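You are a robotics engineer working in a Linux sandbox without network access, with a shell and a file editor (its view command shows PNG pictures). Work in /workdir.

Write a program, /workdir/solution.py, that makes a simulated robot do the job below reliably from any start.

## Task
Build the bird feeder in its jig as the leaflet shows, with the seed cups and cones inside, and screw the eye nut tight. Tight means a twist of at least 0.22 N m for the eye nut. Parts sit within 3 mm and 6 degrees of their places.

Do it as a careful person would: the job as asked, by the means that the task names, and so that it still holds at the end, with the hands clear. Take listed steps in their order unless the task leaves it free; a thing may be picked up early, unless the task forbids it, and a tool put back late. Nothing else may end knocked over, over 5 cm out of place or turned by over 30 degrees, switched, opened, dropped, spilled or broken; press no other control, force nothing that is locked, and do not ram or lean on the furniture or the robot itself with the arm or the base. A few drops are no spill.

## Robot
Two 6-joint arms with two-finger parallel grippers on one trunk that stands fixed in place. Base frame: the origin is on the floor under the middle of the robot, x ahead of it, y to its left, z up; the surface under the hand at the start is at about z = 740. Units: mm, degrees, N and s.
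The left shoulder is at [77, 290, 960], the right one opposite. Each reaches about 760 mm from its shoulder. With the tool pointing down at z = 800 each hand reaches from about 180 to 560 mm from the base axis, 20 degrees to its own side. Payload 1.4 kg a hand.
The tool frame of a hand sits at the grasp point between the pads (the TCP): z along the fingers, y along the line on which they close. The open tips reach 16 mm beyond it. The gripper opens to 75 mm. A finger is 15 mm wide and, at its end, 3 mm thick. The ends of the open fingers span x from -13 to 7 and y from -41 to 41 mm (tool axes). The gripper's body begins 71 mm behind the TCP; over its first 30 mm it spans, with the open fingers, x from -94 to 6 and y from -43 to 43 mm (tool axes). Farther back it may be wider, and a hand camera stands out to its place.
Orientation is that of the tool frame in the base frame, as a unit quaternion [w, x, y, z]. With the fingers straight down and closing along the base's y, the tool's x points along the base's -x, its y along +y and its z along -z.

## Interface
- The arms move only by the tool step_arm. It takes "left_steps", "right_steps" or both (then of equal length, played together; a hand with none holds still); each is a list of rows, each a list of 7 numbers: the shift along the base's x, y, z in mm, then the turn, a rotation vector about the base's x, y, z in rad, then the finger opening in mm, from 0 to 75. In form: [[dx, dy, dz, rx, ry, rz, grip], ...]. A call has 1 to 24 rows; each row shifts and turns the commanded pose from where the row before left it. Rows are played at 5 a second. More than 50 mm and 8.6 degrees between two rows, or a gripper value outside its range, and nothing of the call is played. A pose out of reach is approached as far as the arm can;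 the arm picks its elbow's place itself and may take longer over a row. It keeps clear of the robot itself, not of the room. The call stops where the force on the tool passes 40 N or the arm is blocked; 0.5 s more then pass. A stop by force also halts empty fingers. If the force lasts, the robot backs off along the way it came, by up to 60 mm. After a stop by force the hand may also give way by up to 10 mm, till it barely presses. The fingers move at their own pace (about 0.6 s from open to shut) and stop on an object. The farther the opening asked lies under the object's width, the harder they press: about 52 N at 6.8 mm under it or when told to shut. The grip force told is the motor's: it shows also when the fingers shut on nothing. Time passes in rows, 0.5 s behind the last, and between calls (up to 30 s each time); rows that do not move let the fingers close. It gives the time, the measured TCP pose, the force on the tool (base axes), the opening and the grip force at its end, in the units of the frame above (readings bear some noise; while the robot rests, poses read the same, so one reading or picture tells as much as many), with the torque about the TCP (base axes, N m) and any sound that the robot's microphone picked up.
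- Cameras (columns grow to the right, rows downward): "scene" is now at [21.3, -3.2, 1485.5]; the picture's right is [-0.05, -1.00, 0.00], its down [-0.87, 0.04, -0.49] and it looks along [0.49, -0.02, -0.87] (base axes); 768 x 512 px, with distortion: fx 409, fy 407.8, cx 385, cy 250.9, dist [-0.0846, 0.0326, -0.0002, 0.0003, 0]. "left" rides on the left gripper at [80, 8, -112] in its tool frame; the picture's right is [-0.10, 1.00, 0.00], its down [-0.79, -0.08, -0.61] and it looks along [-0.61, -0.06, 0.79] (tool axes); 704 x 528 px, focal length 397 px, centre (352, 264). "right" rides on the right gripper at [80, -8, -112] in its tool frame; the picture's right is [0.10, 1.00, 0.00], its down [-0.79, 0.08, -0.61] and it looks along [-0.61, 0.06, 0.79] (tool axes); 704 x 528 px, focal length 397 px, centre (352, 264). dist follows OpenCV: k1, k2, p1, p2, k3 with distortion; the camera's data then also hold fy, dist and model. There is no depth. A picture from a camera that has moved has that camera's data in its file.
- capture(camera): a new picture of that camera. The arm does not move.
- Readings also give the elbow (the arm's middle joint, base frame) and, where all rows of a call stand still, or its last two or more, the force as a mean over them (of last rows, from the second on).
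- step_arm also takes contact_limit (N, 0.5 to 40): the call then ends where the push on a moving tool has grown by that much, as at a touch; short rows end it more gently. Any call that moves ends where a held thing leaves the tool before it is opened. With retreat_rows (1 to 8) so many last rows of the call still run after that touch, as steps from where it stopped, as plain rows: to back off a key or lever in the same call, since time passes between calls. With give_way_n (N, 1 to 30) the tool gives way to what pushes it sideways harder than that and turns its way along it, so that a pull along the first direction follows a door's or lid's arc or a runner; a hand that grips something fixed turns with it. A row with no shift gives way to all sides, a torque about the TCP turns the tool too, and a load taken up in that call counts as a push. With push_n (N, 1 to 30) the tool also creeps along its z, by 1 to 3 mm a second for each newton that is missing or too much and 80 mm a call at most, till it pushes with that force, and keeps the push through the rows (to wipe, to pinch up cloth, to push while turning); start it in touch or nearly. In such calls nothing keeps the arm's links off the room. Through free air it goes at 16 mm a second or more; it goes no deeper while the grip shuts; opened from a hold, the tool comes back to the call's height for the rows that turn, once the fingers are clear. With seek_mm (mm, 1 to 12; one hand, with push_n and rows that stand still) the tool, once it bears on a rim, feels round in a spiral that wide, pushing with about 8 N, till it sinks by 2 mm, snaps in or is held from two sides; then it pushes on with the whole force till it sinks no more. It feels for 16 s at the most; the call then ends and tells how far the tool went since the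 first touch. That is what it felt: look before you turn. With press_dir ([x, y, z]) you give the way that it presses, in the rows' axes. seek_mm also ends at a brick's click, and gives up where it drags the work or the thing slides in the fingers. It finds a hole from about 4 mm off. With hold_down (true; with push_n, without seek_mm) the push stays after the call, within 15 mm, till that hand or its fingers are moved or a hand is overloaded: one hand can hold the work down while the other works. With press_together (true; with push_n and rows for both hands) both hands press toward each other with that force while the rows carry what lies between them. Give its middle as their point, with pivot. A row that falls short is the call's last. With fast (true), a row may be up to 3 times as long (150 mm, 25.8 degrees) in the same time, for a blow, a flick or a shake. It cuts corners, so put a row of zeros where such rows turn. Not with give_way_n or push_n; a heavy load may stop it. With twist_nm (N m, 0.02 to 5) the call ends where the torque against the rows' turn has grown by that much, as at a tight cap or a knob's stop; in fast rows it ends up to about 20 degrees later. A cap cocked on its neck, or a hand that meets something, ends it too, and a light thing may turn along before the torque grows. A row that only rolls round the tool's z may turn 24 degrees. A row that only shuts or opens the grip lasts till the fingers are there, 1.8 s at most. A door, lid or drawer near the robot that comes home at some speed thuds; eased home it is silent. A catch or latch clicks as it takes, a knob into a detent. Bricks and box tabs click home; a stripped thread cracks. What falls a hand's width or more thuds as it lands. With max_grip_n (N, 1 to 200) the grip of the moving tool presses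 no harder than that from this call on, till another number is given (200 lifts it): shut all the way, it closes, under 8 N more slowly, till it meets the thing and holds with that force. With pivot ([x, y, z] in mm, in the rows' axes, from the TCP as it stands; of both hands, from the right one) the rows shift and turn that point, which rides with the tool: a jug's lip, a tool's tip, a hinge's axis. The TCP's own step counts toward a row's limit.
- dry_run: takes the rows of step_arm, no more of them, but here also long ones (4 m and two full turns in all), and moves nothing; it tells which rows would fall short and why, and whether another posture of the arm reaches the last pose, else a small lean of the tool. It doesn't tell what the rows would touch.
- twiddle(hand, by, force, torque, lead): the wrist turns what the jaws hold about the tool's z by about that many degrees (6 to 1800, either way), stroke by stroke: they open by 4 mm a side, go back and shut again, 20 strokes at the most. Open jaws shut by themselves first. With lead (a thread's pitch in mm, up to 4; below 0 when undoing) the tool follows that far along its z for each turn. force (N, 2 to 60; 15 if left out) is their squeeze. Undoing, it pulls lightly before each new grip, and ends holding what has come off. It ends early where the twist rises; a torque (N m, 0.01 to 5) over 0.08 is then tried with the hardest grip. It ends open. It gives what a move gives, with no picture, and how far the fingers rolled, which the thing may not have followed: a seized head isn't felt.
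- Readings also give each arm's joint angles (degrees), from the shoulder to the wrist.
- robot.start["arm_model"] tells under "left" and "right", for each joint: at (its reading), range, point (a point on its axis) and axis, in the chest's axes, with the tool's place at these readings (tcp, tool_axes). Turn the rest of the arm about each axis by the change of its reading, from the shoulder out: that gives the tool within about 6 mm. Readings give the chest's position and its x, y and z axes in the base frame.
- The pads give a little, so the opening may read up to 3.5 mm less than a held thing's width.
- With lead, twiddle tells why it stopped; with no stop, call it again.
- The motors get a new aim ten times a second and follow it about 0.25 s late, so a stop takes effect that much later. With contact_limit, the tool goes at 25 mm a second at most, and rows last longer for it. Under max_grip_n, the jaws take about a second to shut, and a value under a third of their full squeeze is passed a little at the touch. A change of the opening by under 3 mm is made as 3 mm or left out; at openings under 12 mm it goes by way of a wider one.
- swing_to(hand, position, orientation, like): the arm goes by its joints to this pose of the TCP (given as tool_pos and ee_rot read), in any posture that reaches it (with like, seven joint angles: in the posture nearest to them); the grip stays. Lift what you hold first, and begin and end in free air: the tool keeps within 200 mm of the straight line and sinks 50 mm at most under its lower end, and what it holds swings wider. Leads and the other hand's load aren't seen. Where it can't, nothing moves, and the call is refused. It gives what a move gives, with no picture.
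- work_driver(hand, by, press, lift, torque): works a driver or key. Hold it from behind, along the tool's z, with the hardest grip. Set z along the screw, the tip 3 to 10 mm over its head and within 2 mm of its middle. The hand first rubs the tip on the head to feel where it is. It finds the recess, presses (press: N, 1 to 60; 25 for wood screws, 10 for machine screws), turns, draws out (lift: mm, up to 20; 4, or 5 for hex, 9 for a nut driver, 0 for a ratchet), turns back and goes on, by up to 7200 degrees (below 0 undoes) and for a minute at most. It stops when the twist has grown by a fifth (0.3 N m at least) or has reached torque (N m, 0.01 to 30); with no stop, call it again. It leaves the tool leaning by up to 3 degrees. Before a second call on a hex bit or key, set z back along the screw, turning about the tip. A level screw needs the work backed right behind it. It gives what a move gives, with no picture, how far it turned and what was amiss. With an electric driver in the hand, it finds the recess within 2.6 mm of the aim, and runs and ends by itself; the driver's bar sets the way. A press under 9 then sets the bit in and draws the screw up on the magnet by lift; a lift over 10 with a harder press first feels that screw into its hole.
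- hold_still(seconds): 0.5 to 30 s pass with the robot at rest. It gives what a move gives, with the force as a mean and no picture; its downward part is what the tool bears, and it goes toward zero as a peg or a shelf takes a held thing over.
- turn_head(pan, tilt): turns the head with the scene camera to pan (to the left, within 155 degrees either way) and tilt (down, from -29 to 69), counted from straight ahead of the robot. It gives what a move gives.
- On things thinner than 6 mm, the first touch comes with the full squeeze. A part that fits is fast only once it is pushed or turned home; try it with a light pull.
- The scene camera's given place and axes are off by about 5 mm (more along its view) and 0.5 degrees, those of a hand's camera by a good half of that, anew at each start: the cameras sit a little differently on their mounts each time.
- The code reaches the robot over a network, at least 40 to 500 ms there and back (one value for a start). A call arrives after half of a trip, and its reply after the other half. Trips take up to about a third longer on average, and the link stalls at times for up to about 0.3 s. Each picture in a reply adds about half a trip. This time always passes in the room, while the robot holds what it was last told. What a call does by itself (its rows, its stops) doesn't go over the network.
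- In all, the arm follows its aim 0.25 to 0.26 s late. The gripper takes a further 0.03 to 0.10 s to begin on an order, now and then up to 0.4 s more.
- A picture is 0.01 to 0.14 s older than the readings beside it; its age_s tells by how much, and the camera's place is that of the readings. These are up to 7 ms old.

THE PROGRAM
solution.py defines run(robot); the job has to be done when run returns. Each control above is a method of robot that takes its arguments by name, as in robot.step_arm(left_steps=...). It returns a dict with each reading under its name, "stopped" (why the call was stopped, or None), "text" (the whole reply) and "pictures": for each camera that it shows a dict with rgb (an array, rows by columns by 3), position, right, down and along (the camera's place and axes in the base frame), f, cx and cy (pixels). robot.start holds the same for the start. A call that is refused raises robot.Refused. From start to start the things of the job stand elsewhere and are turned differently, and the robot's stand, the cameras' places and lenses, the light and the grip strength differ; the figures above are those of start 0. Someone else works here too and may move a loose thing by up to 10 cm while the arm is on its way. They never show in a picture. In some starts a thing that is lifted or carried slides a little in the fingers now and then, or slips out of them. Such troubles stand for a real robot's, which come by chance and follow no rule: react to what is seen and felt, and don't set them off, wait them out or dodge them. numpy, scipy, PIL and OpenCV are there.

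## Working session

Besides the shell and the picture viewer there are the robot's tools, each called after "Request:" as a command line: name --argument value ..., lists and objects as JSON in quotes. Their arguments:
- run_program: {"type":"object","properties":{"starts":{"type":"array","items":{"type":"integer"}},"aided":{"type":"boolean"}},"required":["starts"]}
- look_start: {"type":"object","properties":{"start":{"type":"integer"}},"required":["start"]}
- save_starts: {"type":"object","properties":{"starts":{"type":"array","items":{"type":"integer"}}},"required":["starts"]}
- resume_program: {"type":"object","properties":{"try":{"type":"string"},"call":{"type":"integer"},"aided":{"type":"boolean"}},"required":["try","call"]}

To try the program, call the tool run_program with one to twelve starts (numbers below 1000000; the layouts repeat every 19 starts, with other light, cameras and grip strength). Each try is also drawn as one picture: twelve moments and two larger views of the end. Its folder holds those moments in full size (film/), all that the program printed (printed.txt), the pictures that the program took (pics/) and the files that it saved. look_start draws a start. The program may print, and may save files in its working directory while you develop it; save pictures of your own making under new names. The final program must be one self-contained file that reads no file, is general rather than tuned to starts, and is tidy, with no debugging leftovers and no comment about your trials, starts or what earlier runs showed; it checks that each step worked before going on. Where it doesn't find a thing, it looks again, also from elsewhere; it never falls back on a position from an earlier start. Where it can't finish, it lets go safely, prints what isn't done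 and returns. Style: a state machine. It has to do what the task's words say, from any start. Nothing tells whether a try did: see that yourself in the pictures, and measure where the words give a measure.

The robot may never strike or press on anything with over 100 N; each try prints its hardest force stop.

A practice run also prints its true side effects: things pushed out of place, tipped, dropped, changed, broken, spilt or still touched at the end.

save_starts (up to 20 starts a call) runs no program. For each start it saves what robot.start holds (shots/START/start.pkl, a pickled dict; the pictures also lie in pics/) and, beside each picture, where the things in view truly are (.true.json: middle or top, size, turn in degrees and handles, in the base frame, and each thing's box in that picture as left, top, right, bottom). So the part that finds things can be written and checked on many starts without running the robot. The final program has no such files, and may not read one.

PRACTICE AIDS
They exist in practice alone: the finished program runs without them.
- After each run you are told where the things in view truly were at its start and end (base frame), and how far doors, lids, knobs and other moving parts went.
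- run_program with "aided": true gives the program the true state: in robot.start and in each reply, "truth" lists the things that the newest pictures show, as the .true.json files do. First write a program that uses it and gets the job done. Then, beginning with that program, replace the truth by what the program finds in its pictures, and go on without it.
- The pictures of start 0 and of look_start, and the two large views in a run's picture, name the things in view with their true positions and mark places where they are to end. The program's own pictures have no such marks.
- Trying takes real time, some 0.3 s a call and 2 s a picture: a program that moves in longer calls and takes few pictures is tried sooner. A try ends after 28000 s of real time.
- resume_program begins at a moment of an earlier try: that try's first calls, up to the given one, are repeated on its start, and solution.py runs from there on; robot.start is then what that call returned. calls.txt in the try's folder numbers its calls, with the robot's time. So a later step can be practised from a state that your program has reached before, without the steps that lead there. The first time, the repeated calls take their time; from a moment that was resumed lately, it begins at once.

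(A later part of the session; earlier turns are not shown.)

View /workdir/pics/all0.png

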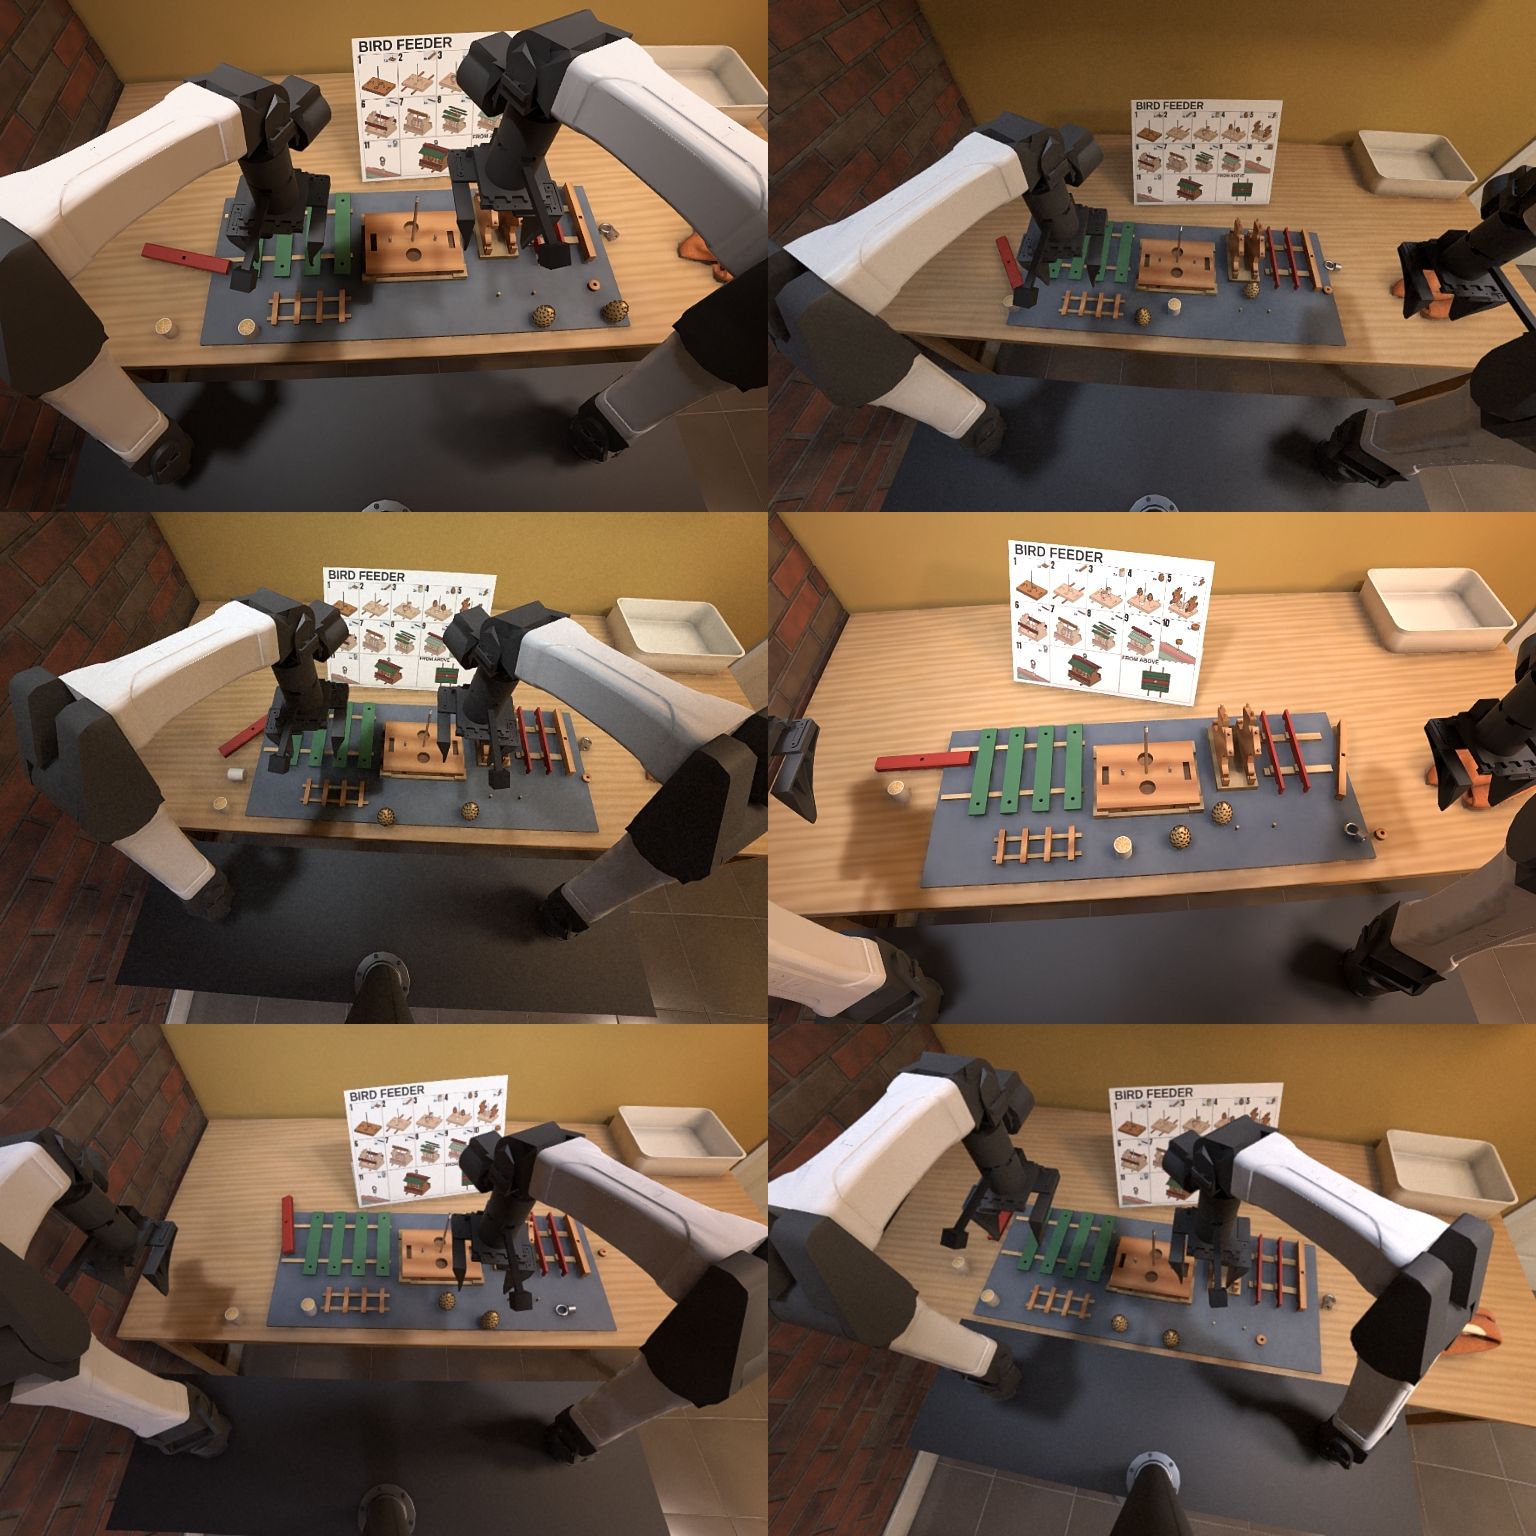

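View /workdir/pics/all6.png

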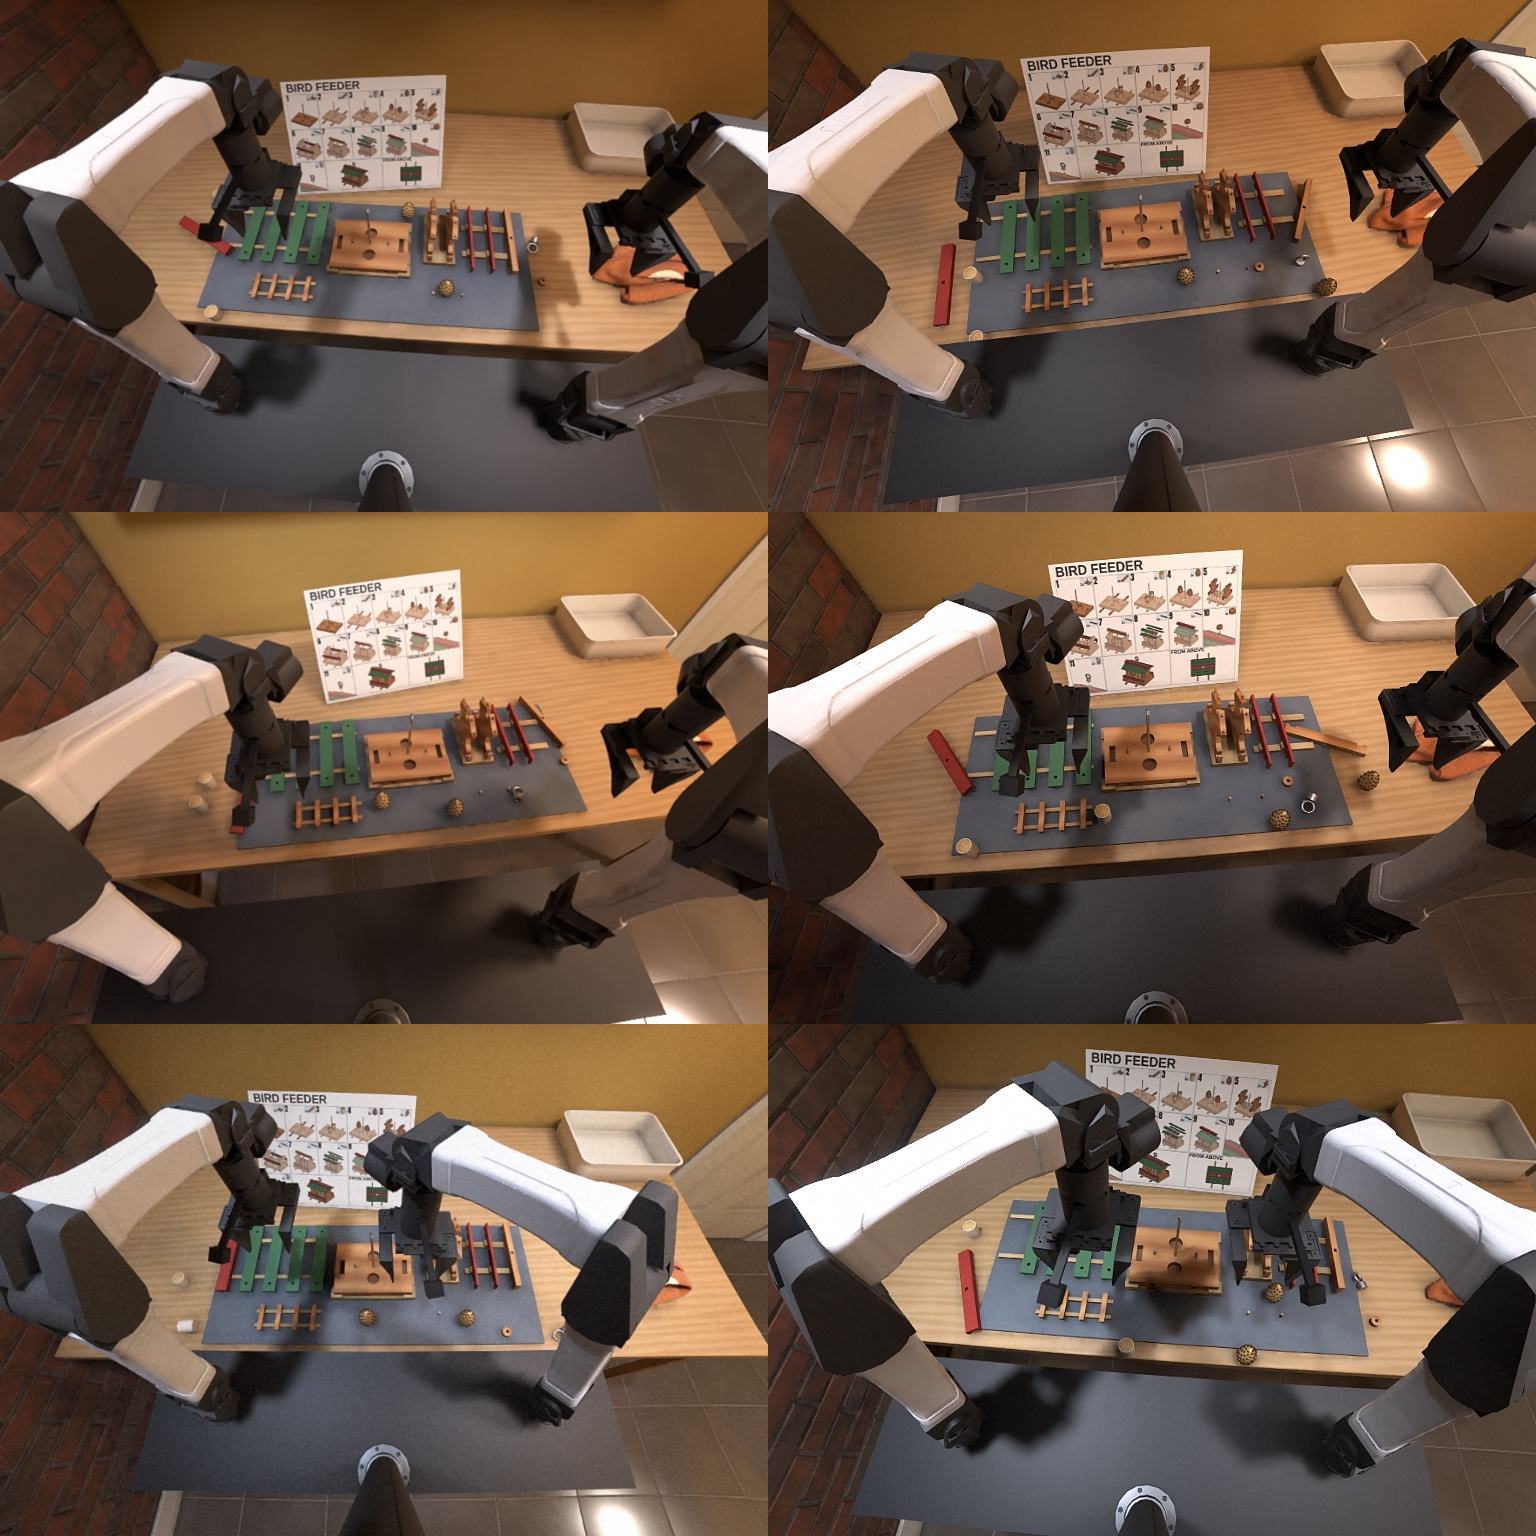

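View /workdir/pics/all12.png

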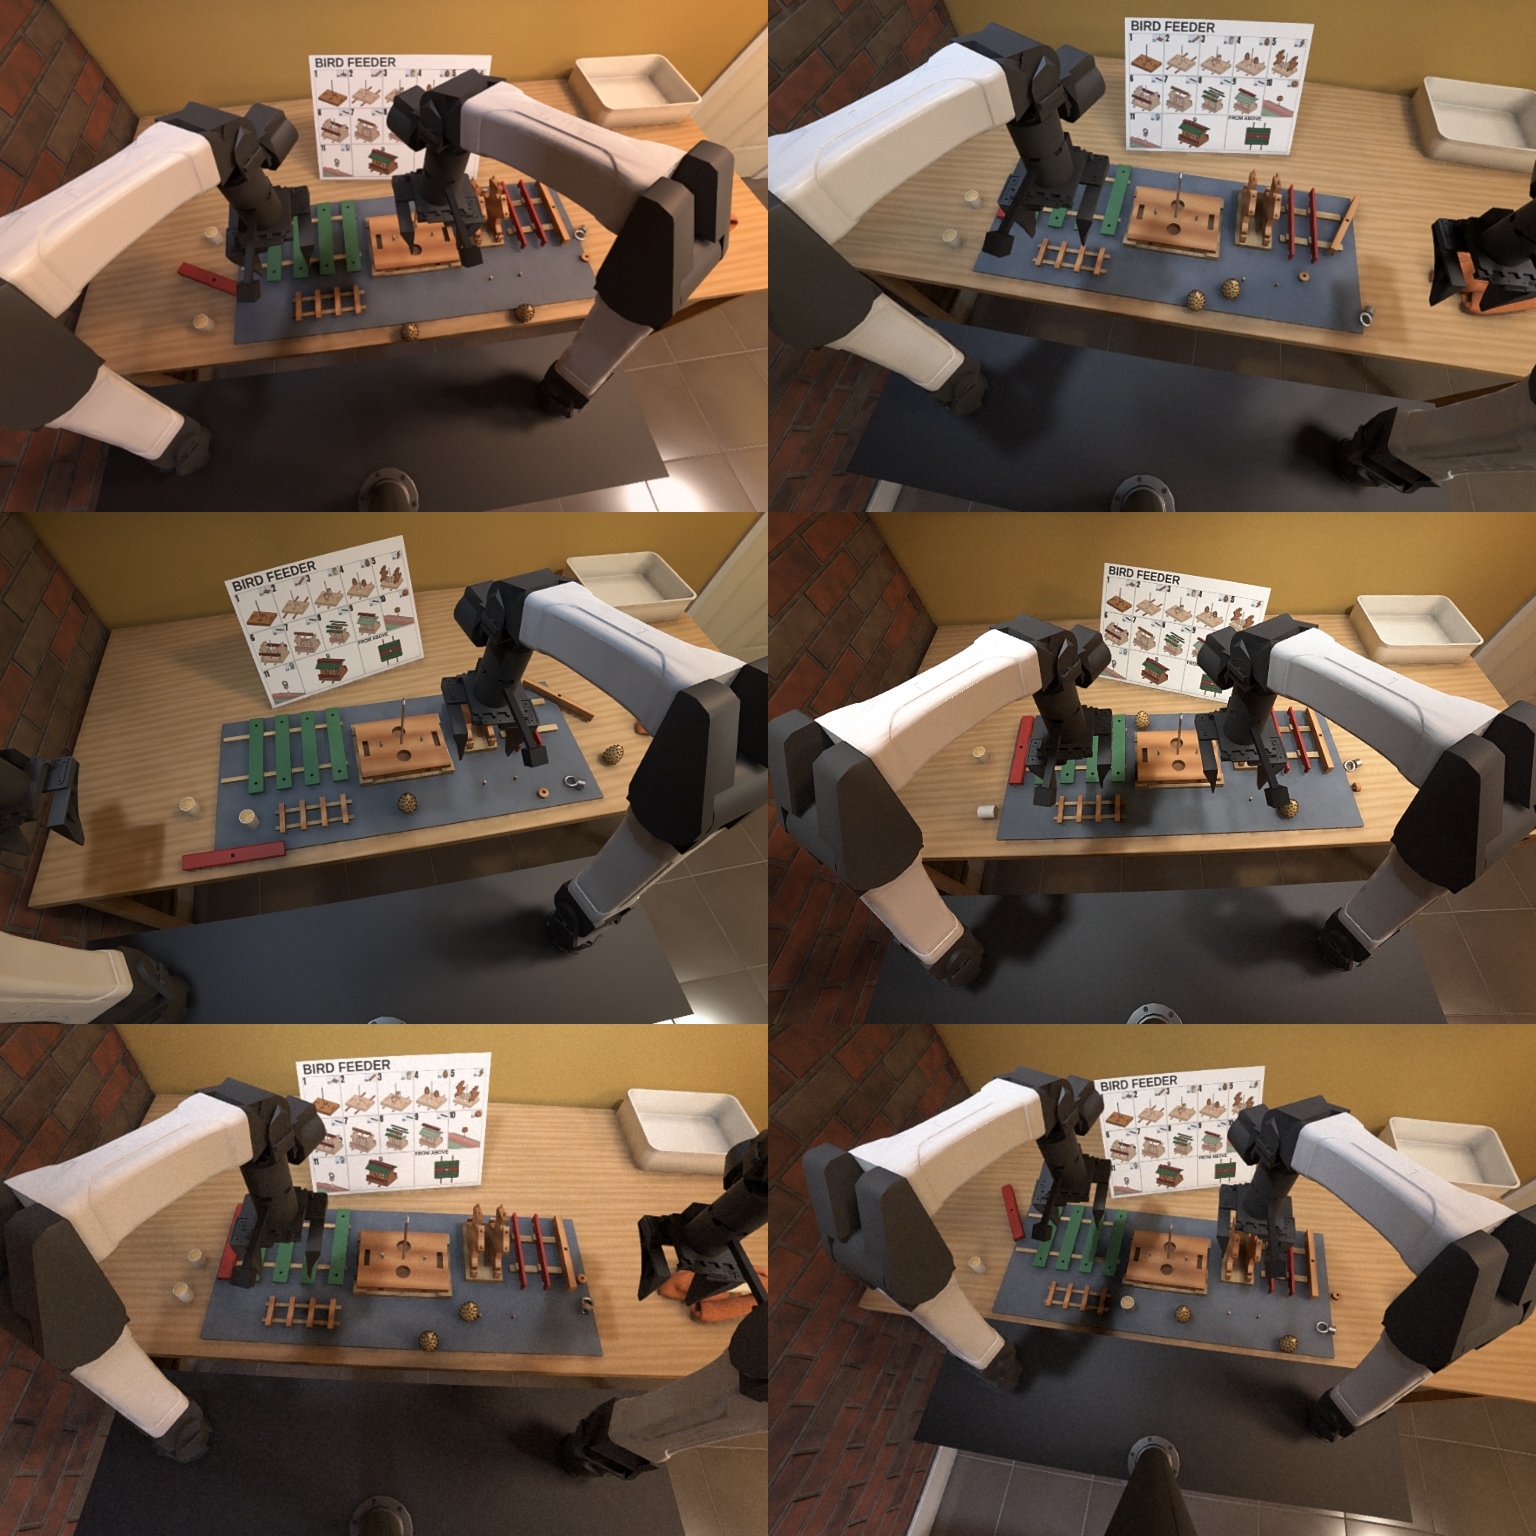

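```bash
mkdir -p /workdir/dev; cd /workdir; cat > dev/base0.py <<'EOF'
import numpy as np, cv2, pickle, time
from scipy.spatial.transform import Rotation as Rot
np.set_printoptions(precision=2, suppress=True, linewidth=200)
DOWN = np.diag([-1., 1., -1.])
def rv(v): return Rot.from_rotvec(v).as_matrix()
def rz(d): return rv([0,0,np.radians(d)])
def ry(d): return rv([0,np.radians(d),0])
def rx(d): return rv([np.radians(d),0,0])
def q2m(q): return Rot.from_quat([q[1],q[2],q[3],q[0]]).as_matrix()
def m2q(m):
    q=Rot.from_matrix(m).as_quat(); return [q[3],q[0],q[1],q[2]]
class Bot:
    def __init__(s, robot):
        s.r=robot; s.last=robot.start; s.log=[]
        s.cmd={h:s.pose(h) for h in('left','right')}
        s.grip={h:75. for h in('left','right')}
    def pose(s,h): return np.array(s.last[h+'_tool_pos'],float), q2m(s.last[h+'_ee_rot'])
    def call(s,name,**k):
        r=getattr(s.r,name)(**k)
        if 'left_tool_pos' in r: s.last=r
        s.log.append((name,k,r)); return r
    def go(s,h,p,R,grip=None,step=30,**k):
        if grip is not None: s.grip[h]=grip
        p0,R0=s.cmd[h]
        d=np.array(p,float)-p0; w=Rot.from_matrix(R@R0.T).as_rotvec()
        n=int(max(1,np.ceil(np.linalg.norm(d)/step),np.ceil(np.linalg.norm(w)/0.13)))
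        rows=[[*(d/n),*(w/n),s.grip[h]]]*n
        for i in range(0,n,24):
            r=s.call('step_arm',**{h+'_steps':[[float(x) for x in q] for q in rows[i:i+24]]},**k)
        s.cmd[h]=(np.array(p,float),R)
        pm,Rm=s.pose(h)
        print(h,'to',np.array(p),'err',pm-p,np.degrees(Rot.from_matrix(Rm@R.T).as_rotvec()),'F',r[h+'_wrist_force'],r['stopped'],list(r['pictures']),r['time_s'])
        return r
    def cap(s,c): return s.call('capture',camera=c)
    def save(s): pickle.dump(s.log,open('log.pkl','wb'))
EOF
cat dev/base0.py > solution.py; cat >> solution.py <<'EOF'
def run(robot):
    b=Bot(robot)
    print(dir(robot))
    t=time.time()
    r=b.go('right',[330,-100,1000],DOWN); print(r['text']); print(r.keys(), time.time()-t)
    t=time.time()
    r=b.cap('right'); print(r['text'], r.keys(), time.time()-t)
    b.go('right',[480,-50,1020],ry(-35)@DOWN); b.cap('right')
    b.go('right',[560,-30,980],ry(-35)@DOWN); b.cap('right')
    b.go('right',[620,-70,980],ry(-30)@DOWN); b.cap('right')
    b.go('right',[620,40,980],ry(-30)@DOWN); b.cap('right')
    b.go('right',[590,40,920],ry(-30)@DOWN); b.cap('right')
    b.go('right',[590,-70,920],ry(-30)@DOWN); b.cap('right')
    b.go('right',[400,-300,1000],DOWN); b.cap('right')
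    b.cap('scene')
    b.save()
EOF
```

```text
(no output)
```

Request:
run_program --starts '[3]' --aided true

```text
start 3: the program ran to its end; ended at 19 s after 17 calls; force stops 0; side effects: none; picture: runs/003_start3/film.png
truly, at the start (base frame, mm): feeder gable middle [485.0, -175.0, 811.0], turned 0.0 degrees; feeder gable middle [485.0, -225.0, 811.0], turned 0.0 degrees; side rail middle [485.0, -280.0, 771.0], turned 0.0 degrees; side rail middle [485.0, -330.0, 771.0], turned 0.0 degrees; ridge beam middle [465.0, -425.0, 760.0], turned 162.0 degrees; roof slat middle [485.0, 117.0, 759.0], turned 0.0 degrees; roof slat middle [485.0, 177.0, 759.0], turned 0.0 degrees; roof slat middle [485.0, 237.0, 759.0], turned 0.0 degrees; roof slat middle [485.0, 297.0, 759.0], turned 0.0 degrees; ridge board middle [518.0, 428.0, 753.0], turned 89.0 degrees; perch middle [317.0, 117.0, 761.0], turned -90.0 degrees; perch middle [317.0, 159.0, 761.0], turned -90.0 degrees; perch middle [317.0, 201.0, 761.0], turned -90.0 degrees; perch middle [317.0, 243.0, 761.0], turned -90.0 degrees; seed cup middle [444.0, 458.0, 760.0], turned 61.0 degrees; seeded cone middle [354.0, -159.0, 775.0], turned 61.0 degrees
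truly, at the end (base frame, mm): feeder gable middle [485.0, -175.0, 811.0], turned 0.0 degrees; feeder gable middle [485.0, -225.0, 811.0], turned 0.0 degrees; side rail middle [485.0, -280.0, 771.0], turned 0.0 degrees; side rail middle [485.0, -330.0, 771.0], turned 0.0 degrees; ridge beam middle [465.0, -425.0, 760.0], turned 162.0 degrees; roof slat middle [485.0, 117.0, 759.0], turned 0.0 degrees; roof slat middle [485.0, 177.0, 759.0], turned 0.0 degrees; roof slat middle [485.0, 237.0, 759.0], turned 0.0 degrees; roof slat middle [485.0, 297.0, 759.0], turned 0.0 degrees; ridge board middle [518.0, 428.0, 753.0], turned 89.0 degrees; perch middle [317.0, 117.0, 761.0], turned -90.0 degrees; perch middle [317.0, 159.0, 761.0], turned -90.0 degrees; perch middle [317.0, 201.0, 761.0], turned -90.0 degrees; perch middle [317.0, 243.0, 761.0], turned -90.0 degrees; seed cup middle [444.0, 458.0, 760.0], turned 61.0 degrees; seeded cone middle [354.0, -159.0, 775.0], turned 61.0 degrees
neno__', '__format__', '__ge__', '__getattr__', '__getattribute__', '__getstate__', '__gt__', '__hash__', '__init__', '__init_subclass__', '__le__', '__lt__', '__module__', '__ne__', '__new__', '__reduce__', '__reduce_ex__', '__repr__', '__setattr__', '__sizeof__', '__static_attributes__', '__str__', '__subclasshook__', '__weakref__', '_answer', '_n', 'start']
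right to [ 330 -100 1000] err [ 0.5  3.8 -0.6] [ 0.92 -0.46  1.03] F [-1.2, -1.1, -1.2] None [] 3.3
time_s: 3.3
left_tool_pos: [264.2, 451.0, 1022.1]
left_ee_rot: [-0.004, -0.005, 1.0, 0.003]
left_wrist_force: [0.2, 0.9, 0.4]
left_moment: [0.0, -0.01, -0.01]
left_grip_width: 75.0
left_grasp_force: 0.0
left_joint angles: [-31.1, 4.8, 0.0, 90.0, 85.3, 90.5, -30.5]
left_elbow: [95.8, 322.0, 1222.9]
right_tool_pos: [330.5, -96.2, 999.4]
right_ee_rot: [0.004, -0.009, 1.0, 0.008]
right_wrist_force: [-1.2, -1.1, -1.2]
right_moment: [-0.01, 0.0, 0.03]
right_grip_width: 75.0
right_grasp_force: 0.1
right_joint angles: [32.9, 22.6, 0.0, 72.8, 83.6, 89.5, 31.9]
right_elbow: [162.0, -234.0, 1204.3]
right joints allow a turn about the tool's z of: [80.0, -160.0]
chest position: [-0.0, 0.0, 960.1]
chest axes: [[1.0, 0.0, 0.0], [0.0, 1.0, 0.0], [0.0, 0.0, 1.0]]
head pan, tilt: [-4.1, 57.8]
dict_keys(['stopped', 'text', 'time_s', 'left_tool_pos', 'left_ee_rot', 'left_wrist_force', 'left_moment', 'left_grip_width', 'left_grasp_force', 'left_joint angles', 'left_elbow', 'right_tool_pos', 'right_ee_rot', 'right_wrist_force', 'right_moment', 'right_grip_width', 'right_grasp_force', 'right_joint angles', 'right_elbow', "right joints allow a turn about the tool's z of", 'chest position', 'chest axes', 'head pan, tilt', 'truth', 'pictures']) 1.5534248352050781
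taken dict_keys(['stopped', 'text', 'taken', 'truth', 'pictures']) 0.70603346824646
right to [ 480  -50 1020] err [-3.7  0.3  0.7] [ 0.32  1.17 -0.26] F [-2.3, -2.2, -0.4] None [] 5.8
right to [560 -30 980] err [-1.7  1.8  3.3] [ 0.93 -1.25 -0.67] F [-0.7, -1.3, -1.3] None [] 7.8
right to [620 -70 980] err [-63.8  38.7   4.1] [ 0.51 -5.64 -0.58] F [-0.3, -0.8, 0.3] None [] 9.2
right to [620  40 980] err [-64.9 -69.4   3.2] [ 0.34 -5.53 -0.38] F [-0.5, 0.2, 0.3] None [] 10.7
right to [590  40 920] err [-72.7 -73.4  -4.6] [-0.79 -2.88  0.74] F [2.9, 2.2, 0.9] None [] 12.5
right to [590 -70 920] err [-68.9 -73.3  -2.8] [-0.48 -3.97 -1.32] F [2.9, 1.4, 0.7] None [] 14.5
right to [ 400 -300 1000] err [-62.6 -69.4  -0.9] [-0.34 -5.62 -1.15] F [0.6, -0.2, -1.3] None [] 17.9
```

```bash
cd /workdir; ls -R runs/003_start3 | head -60; cat runs/003_start3/calls.txt | cut -c1-200; python3 -c "
import pickle
L=pickle.load(open('runs/003_start3/log.pkl','rb'))
for n,k,r in L:
    if n=='step_arm': print([l for l in r['text'].split('\n') if not l.startswith(('left','chest','head'))])
"
```

```text
runs/003_start3:
calls.txt
film
film.png
log.pkl
pics
printed.txt
solution.py

runs/003_start3/film:
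00_0s.png
01_0s.png
02_6s.png
03_6s.png
04_11s.png
05_11s.png
06_18s.png
07_18s.png
08_19s.png
09_19s.png
10_19s.png
11_19s.png

runs/003_start3/pics:
000_left.json
000_left.png
000_right.json
000_right.png
000_scene.json
000_scene.png
002_right.json
002_right.png
005_right.json
005_right.png
007_right.json
007_right.png
009_right.json
009_right.png
011_right.json
011_right.png
014_right.json
014_right.png
016_right.json
016_right.png
019_right.json
019_right.png
020_scene.json
020_scene.png
1 3.3 s step_arm
2 3.6 s capture
3 5.8 s step_arm
4 6.1 s capture
5 7.8 s step_arm
6 8.1 s capture
7 9.2 s step_arm
8 9.5 s capture
9 10.7 s step_arm
10 11.0 s capture
11 12.5 s step_arm
12 12.8 s capture
13 14.5 s step_arm
14 14.8 s capture
15 17.9 s step_arm
16 18.2 s capture
17 18.6 s capture
['time_s: 3.3', 'right_tool_pos: [330.5, -96.2, 999.4]', 'right_ee_rot: [0.004, -0.009, 1.0, 0.008]', 'right_wrist_force: [-1.2, -1.1, -1.2]', 'right_moment: [-0.01, 0.0, 0.03]', 'right_grip_width: 75.0', 'right_grasp_force: 0.1', 'right_joint angles: [32.9, 22.6, 0.0, 72.8, 83.6, 89.5, 31.9]', 'right_elbow: [162.0, -234.0, 1204.3]', "right joints allow a turn about the tool's z of: [80.0, -160.0]"]
['time_s: 5.8', 'right_tool_pos: [476.3, -49.7, 1020.7]', 'right_ee_rot: [0.291, 0.003, 0.957, 0.002]', 'right_wrist_force: [-2.3, -2.2, -0.4]', 'right_moment: [0.03, 0.03, -0.04]', 'right_grip_width: 75.0', 'right_grasp_force: 0.0', 'right_joint angles: [34.7, 31.6, 0.0, 57.7, 61.8, 108.3, 30.3]', 'right_elbow: [190.1, -210.1, 1185.2]', "right joints allow a turn about the tool's z of: [90.0, -150.0]"]
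['time_s: 7.8', 'right_tool_pos: [558.3, -28.2, 983.3]', 'right_ee_rot: [0.311, 0.008, 0.95, 0.006]', 'right_wrist_force: [-0.7, -1.3, -1.3]', 'right_moment: [0.0, -0.05, -0.03]', 'right_grip_width: 75.0', 'right_grasp_force: 0.1', 'right_joint angles: [31.8, 58.9, 0.0, 19.0, 70.0, 107.8, 27.6]', 'right_elbow: [269.1, -170.0, 1096.0]', "right hand out of reach, approached as far as the arm can: row 4 (row 4: the arm can't take that pose from this posture; short by 6.0 mm and 0.0 degrees)", "right joints allow a turn about the tool's z of: [10.0, 0.0]"]
['time_s: 9.2', 'right_tool_pos: [556.2, -31.3, 984.1]', 'right_ee_rot: [0.306, 0.006, 0.952, 0.003]', 'right_wrist_force: [-0.3, -0.8, 0.3]', 'right_moment: [0.0, -0.04, -0.04]', 'right_grip_width: 75.0', 'right_grasp_force: 0.1', 'right_joint angles: [31.6, 59.2, 0.0, 17.9, 71.4, 107.7, 27.4]', 'right_elbow: [269.9, -171.2, 1094.9]', "right hand out of reach, approached as far as the arm can: row 1 (row 1: the arm can't take that pose from this posture; short by 23.0 mm and 2.0 degrees)", "right joints allow a turn about the tool's z of: [10.0, 0.0]"]
['time_s: 10.7', 'right_tool_pos: [555.1, -29.4, 983.2]', 'right_ee_rot: [0.305, 0.004, 0.952, 0.002]', 'right_wrist_force: [-0.5, 0.2, 0.3]', 'right_moment: [0.04, -0.04, -0.04]', 'right_grip_width: 75.0', 'right_grasp_force: 0.1', 'right_joint angles: [31.8, 59.3, 0.0, 18.0, 71.4, 107.7, 27.4]', 'right_elbow: [269.8, -170.0, 1095.0]', "right hand out of reach, approached as far as the arm can: row 1 (row 1: the arm can't take that pose from this posture; short by 24.0 mm and 0.0 degrees)", "right joints allow a turn about the tool's z of: [10.0, 0.0]"]
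['time_s: 12.5', 'right_tool_pos: [517.3, -33.4, 915.4]', 'right_ee_rot: [0.283, -0.008, 0.959, -0.005]', 'right_wrist_force: [2.9, 2.2, 0.9]', 'right_moment: [-0.04, -0.01, 0.06]', 'right_grip_width: 75.0', 'right_grasp_force: 0.0', 'right_joint angles: [33.6, 42.5, 0.0, 63.7, 45.8, 107.8, 28.2]', 'right_elbow: [225.0, -190.1, 1155.0]', "right joints allow a turn about the tool's z of: [90.0, -150.0]"]
['time_s: 14.5', 'right_tool_pos: [521.1, -143.3, 917.2]', 'right_ee_rot: [0.292, 0.01, 0.956, -0.007]', 'right_wrist_force: [2.9, 1.4, 0.7]', 'right_moment: [-0.07, -0.01, -0.02]', 'right_grip_width: 75.0', 'right_grasp_force: 0.0', 'right_joint angles: [21.5, 29.0, 0.0, 85.8, 33.4, 102.8, 18.9]', 'right_elbow: [198.0, -245.9, 1191.0]', "right joints allow a turn about the tool's z of: [100.0, -140.0]"]
['time_s: 17.9', 'right_tool_pos: [337.4, -369.4, 999.1]', 'right_ee_rot: [0.049, 0.01, 0.999, -0.003]', 'right_wrist_force: [0.6, -0.2, -1.3]', 'right_moment: [0.0, 0.01, -0.03]', 'right_grip_width: 75.0', 'right_grasp_force: 0.0', 'right_joint angles: [-12.7, 7.4, 0.0, 91.6, 75.4, 89.2, -11.6]', 'right_elbow: [113.1, -312.0, 1222.1]', "right joints allow a turn about the tool's z of: [140.0, -110.0]"]
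```

View /workdir/runs/003_start3/pics/007_right.png

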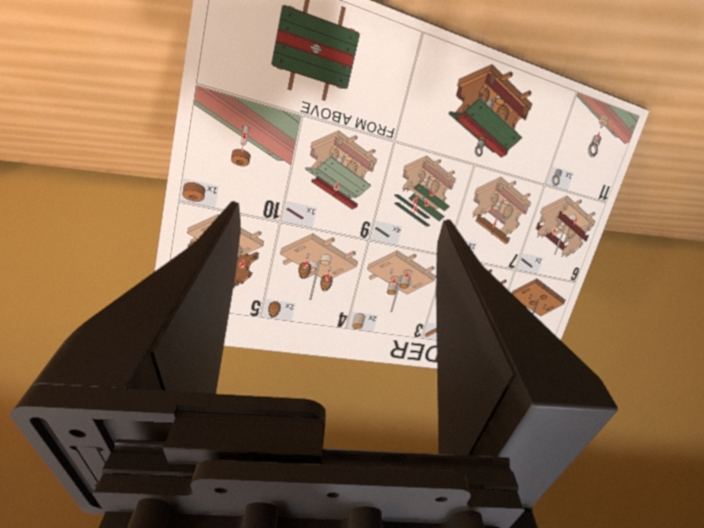

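View /workdir/runs/003_start3/film.png

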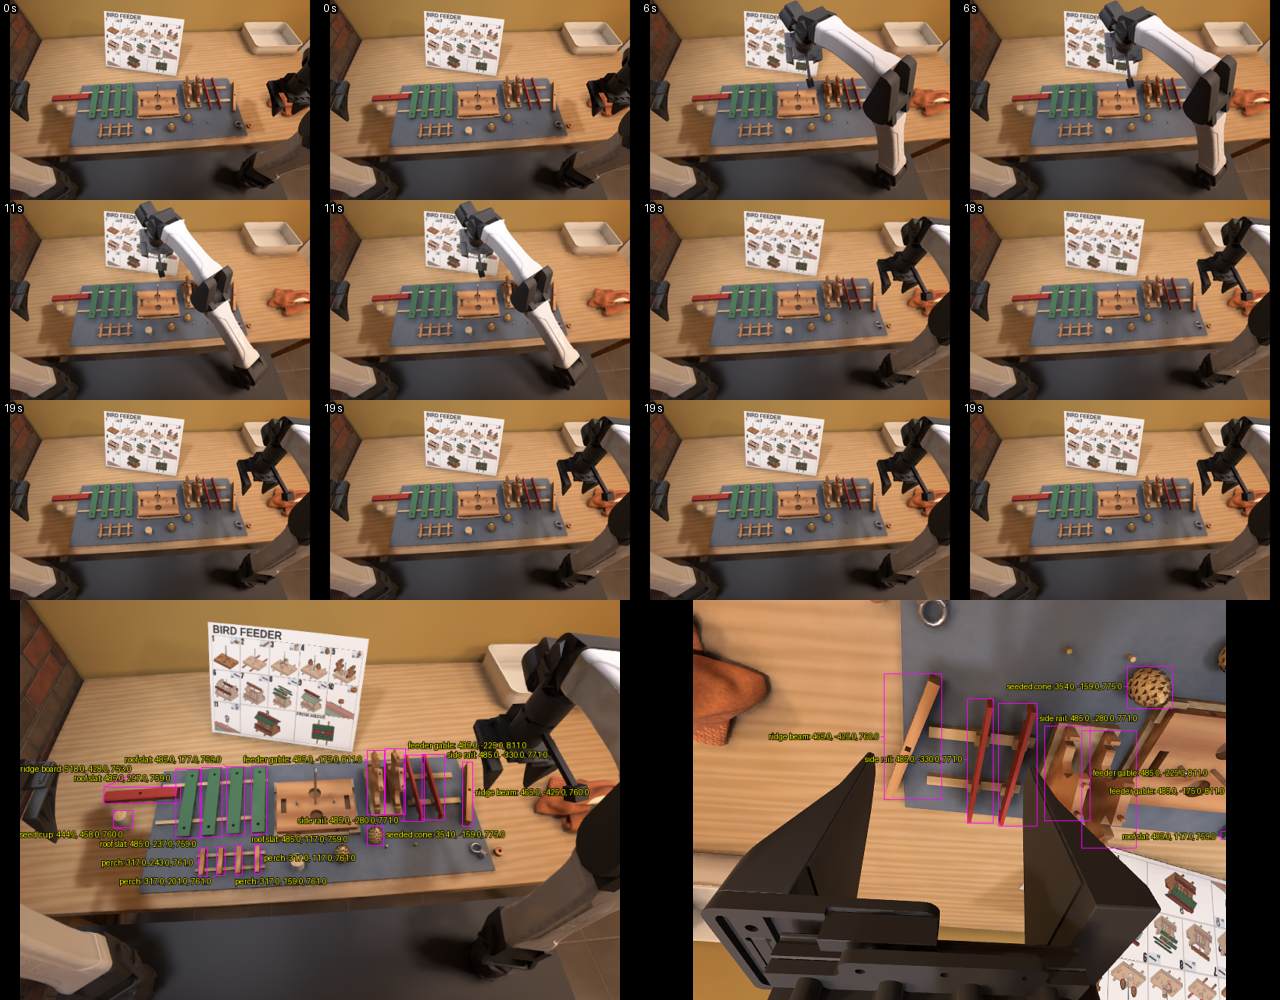

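```bash
cd /workdir; cat > dev/kin.py <<'EOF'
import numpy as np
from scipy.spatial.transform import Rotation as Rot
from scipy.optimize import least_squares
class Arm:
    def __init__(s,start,h):
        m=start['arm_model'][h]; k=[0,1,3,4,5,6]; s.h=h
        c=np.array(start['chest position'])
        s.q0=np.array(m['at'])[k]; s.rng=np.array(m['range'])[k]
        s.pt=np.array(m['point'])[k]+c; ax=np.array(m['axis'])[k]; s.ax=ax/np.linalg.norm(ax,axis=1)[:,None]
        s.p0=np.array(m['tcp'])+c; s.R0=Rot.from_matrix(np.array(m['tool_axes']).T).as_matrix()
    def fk(s,q,full=False):
        R=np.eye(3); t=np.zeros(3); P=[];A=[]
        for i in range(6):
            P.append(R@s.pt[i]+t); A.append(R@s.ax[i])
            Ri=Rot.from_rotvec(s.ax[i]*np.radians(q[i]-s.q0[i])).as_matrix()
            t=t+R@(s.pt[i]-Ri@s.pt[i]); R=R@Ri
        if full: return R@s.p0+t,R@s.R0,np.array(P),np.array(A)
        return R@s.p0+t,R@s.R0
    def ik(s,p,R,q=None):
        q=np.array([0,20,80,70,90,0.] if q is None else q,float)
        for it in range(60):
            pp,RR,P,A=s.fk(q,True)
            e=np.r_[p-pp,200*Rot.from_matrix(R@RR.T).as_rotvec()]
            if np.linalg.norm(e)<0.05: break
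            J=np.vstack([np.cross(A,pp-P).T,200*A.T])
            d=np.degrees(J.T@np.linalg.solve(J@J.T+100*np.eye(6),e))
            d*=min(1,20/np.abs(d).max())
            q=np.clip(q+d,s.rng[:,0],s.rng[:,1])
        return q,np.linalg.norm(e)
EOF
cat > dev/t1.py <<'EOF'
import sys; sys.path.insert(0,'/workdir/dev')
from base0 import *; from kin import *
st=pickle.load(open('shots/3/start.pkl','rb'))
L=pickle.load(open('runs/003_start3/log.pkl','rb'))
a=Arm(st,'right')
for n,k,r in L:
    if n=='step_arm':
        q=np.array(r['right_joint angles'])[[0,1,3,4,5,6]]
        p,R=a.fk(q); print(q,p-r['right_tool_pos'],np.degrees(Rot.from_matrix(R@q2m(r['right_ee_rot']).T).as_rotvec()))
for h in('left','right'):
    a=Arm(st,h)
    p,R,P,A=a.fk([0,0,90,0,90,0],True); print(p,R,P,A,sep='\n')
    p,R,P,A=a.fk([0,0,0,0,90,0],True); print(p,R,P,A,sep='\n')
a=Arm(st,'right')
for tilt in(0,10,20,30,40,50):
  o=[]
  for z in(760,800,850,900,950,1000):
    ok=[x for x in range(100,800,10) if a.ik(np.array([60+x,-300,z]),ry(-tilt)@DOWN)[1]<1]
    o.append((z,min(ok),max(ok)))
  print(tilt,o)
EOF
python3 dev/t1.py
```

```text
[32.9 22.6 72.8 83.6 89.5 31.9] [-0.16  0.53  0.43] [ 0.05 -0.12 -0.02]
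[ 34.7  31.6  57.7  61.8 108.3  30.3] [ 0.03  0.14 -0.16] [0.06 0.05 0.03]
[ 31.8  58.9  19.   70.  107.8  27.6] [0.02 0.25 0.43] [0.02 0.02 0.02]
[ 31.6  59.2  17.9  71.4 107.7  27.4] [0.23 0.04 0.58] [ 0.06 -0.04 -0.08]
[ 31.8  59.3  18.   71.4 107.7  27.4] [ 0.26 -0.21 -0.02] [ 0.13  0.02 -0.07]
[ 33.6  42.5  63.7  45.8 107.8  28.2] [-0.13 -0.08 -0.31] [-0.11  0.1  -0.05]
[ 21.5  29.   85.8  33.4 102.8  18.9] [-0.18  0.24  0.22] [ 0.01 -0.05  0.15]
[-12.7   7.4  91.6  75.4  89.2 -11.6] [0.2  0.18 0.32] [-0.06 -0.03  0.09]
[ 565.34  300.02 1240.07]
[[-0. -0.  1.]
 [ 0.  1.  0.]
 [-1.  0. -0.]]
[[  60.    300.    919.2 ]
 [  79.96  299.99  960.1 ]
 [  79.94  299.99 1224.12]
 [ 324.97  299.96 1284.13]
 [ 398.98  299.93 1323.64]
 [ 434.27  299.97 1284.08]]
[[ 0.  0. -1.]
 [ 0.  1.  0.]
 [ 0.  1.  0.]
 [ 0.  1.  0.]
 [ 0. -0.  1.]
 [-1. -0.  0.]]
[  63.99  300.04 1709.52]
[[ 1.  0.  0.]
 [-0.  1.  0.]
 [-0. -0.  1.]]
[[  60.    300.    919.2 ]
 [  79.96  299.99  960.1 ]
 [  79.94  299.99 1224.12]
 [  19.94  299.97 1469.15]
 [ -19.57  299.95 1543.16]
 [  19.98  299.99 1578.46]]
[[ 0.  0. -1.]
 [ 0.  1.  0.]
 [ 0.  1.  0.]
 [ 0.  1. -0.]
 [-1.  0.  0.]
 [-0. -0. -1.]]
[ 565.27 -299.95 1240.19]
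[[ 0. -0.  1.]
 [ 0.  1.  0.]
 [-1.  0.  0.]]
[[  60.   -300.    919.2 ]
 [  79.95 -299.96  960.1 ]
 [  79.97 -299.96 1224.14]
 [ 325.01 -299.99 1284.1 ]
 [ 398.97 -299.99 1323.66]
 [ 434.32 -299.99 1284.16]]
[[ 0.  0.  1.]
 [-0.  1.  0.]
 [-0.  1.  0.]
 [-0.  1.  0.]
 [ 0.  0. -1.]
 [ 1.  0.  0.]]
[  63.92 -300.01 1709.44]
[[ 1. -0. -0.]
 [ 0.  1.  0.]
 [ 0. -0.  1.]]
[[  60.   -300.    919.2 ]
 [  79.95 -299.96  960.1 ]
 [  79.97 -299.96 1224.14]
 [  20.01 -300.03 1469.18]
 [ -19.55 -300.04 1543.13]
 [  19.95 -300.04 1578.48]]
[[ 0.  0.  1.]
 [-0.  1.  0.]
 [-0.  1.  0.]
 [-0.  1. -0.]
 [ 1.  0.  0.]
 [-0.  0.  1.]]
0 [(760, 100, 490), (800, 100, 480), (850, 100, 470), (900, 100, 450), (950, 100, 410), (1000, 100, 350)]
10 [(760, 100, 530), (800, 100, 520), (850, 100, 510), (900, 100, 500), (950, 100, 470), (1000, 100, 430)]
20 [(760, 140, 570), (800, 100, 570), (850, 100, 560), (900, 100, 540), (950, 100, 520), (1000, 100, 490)]
30 [(760, 190, 610), (800, 150, 610), (850, 100, 600), (900, 100, 590), (950, 100, 570), (1000, 100, 540)]
40 [(760, 230, 650), (800, 210, 650), (850, 120, 640), (900, 100, 630), (950, 100, 610), (1000, 100, 590)]
50 [(760, 260, 690), (800, 260, 690), (850, 210, 680), (900, 140, 670), (950, 100, 660), (1000, 100, 640)]
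```

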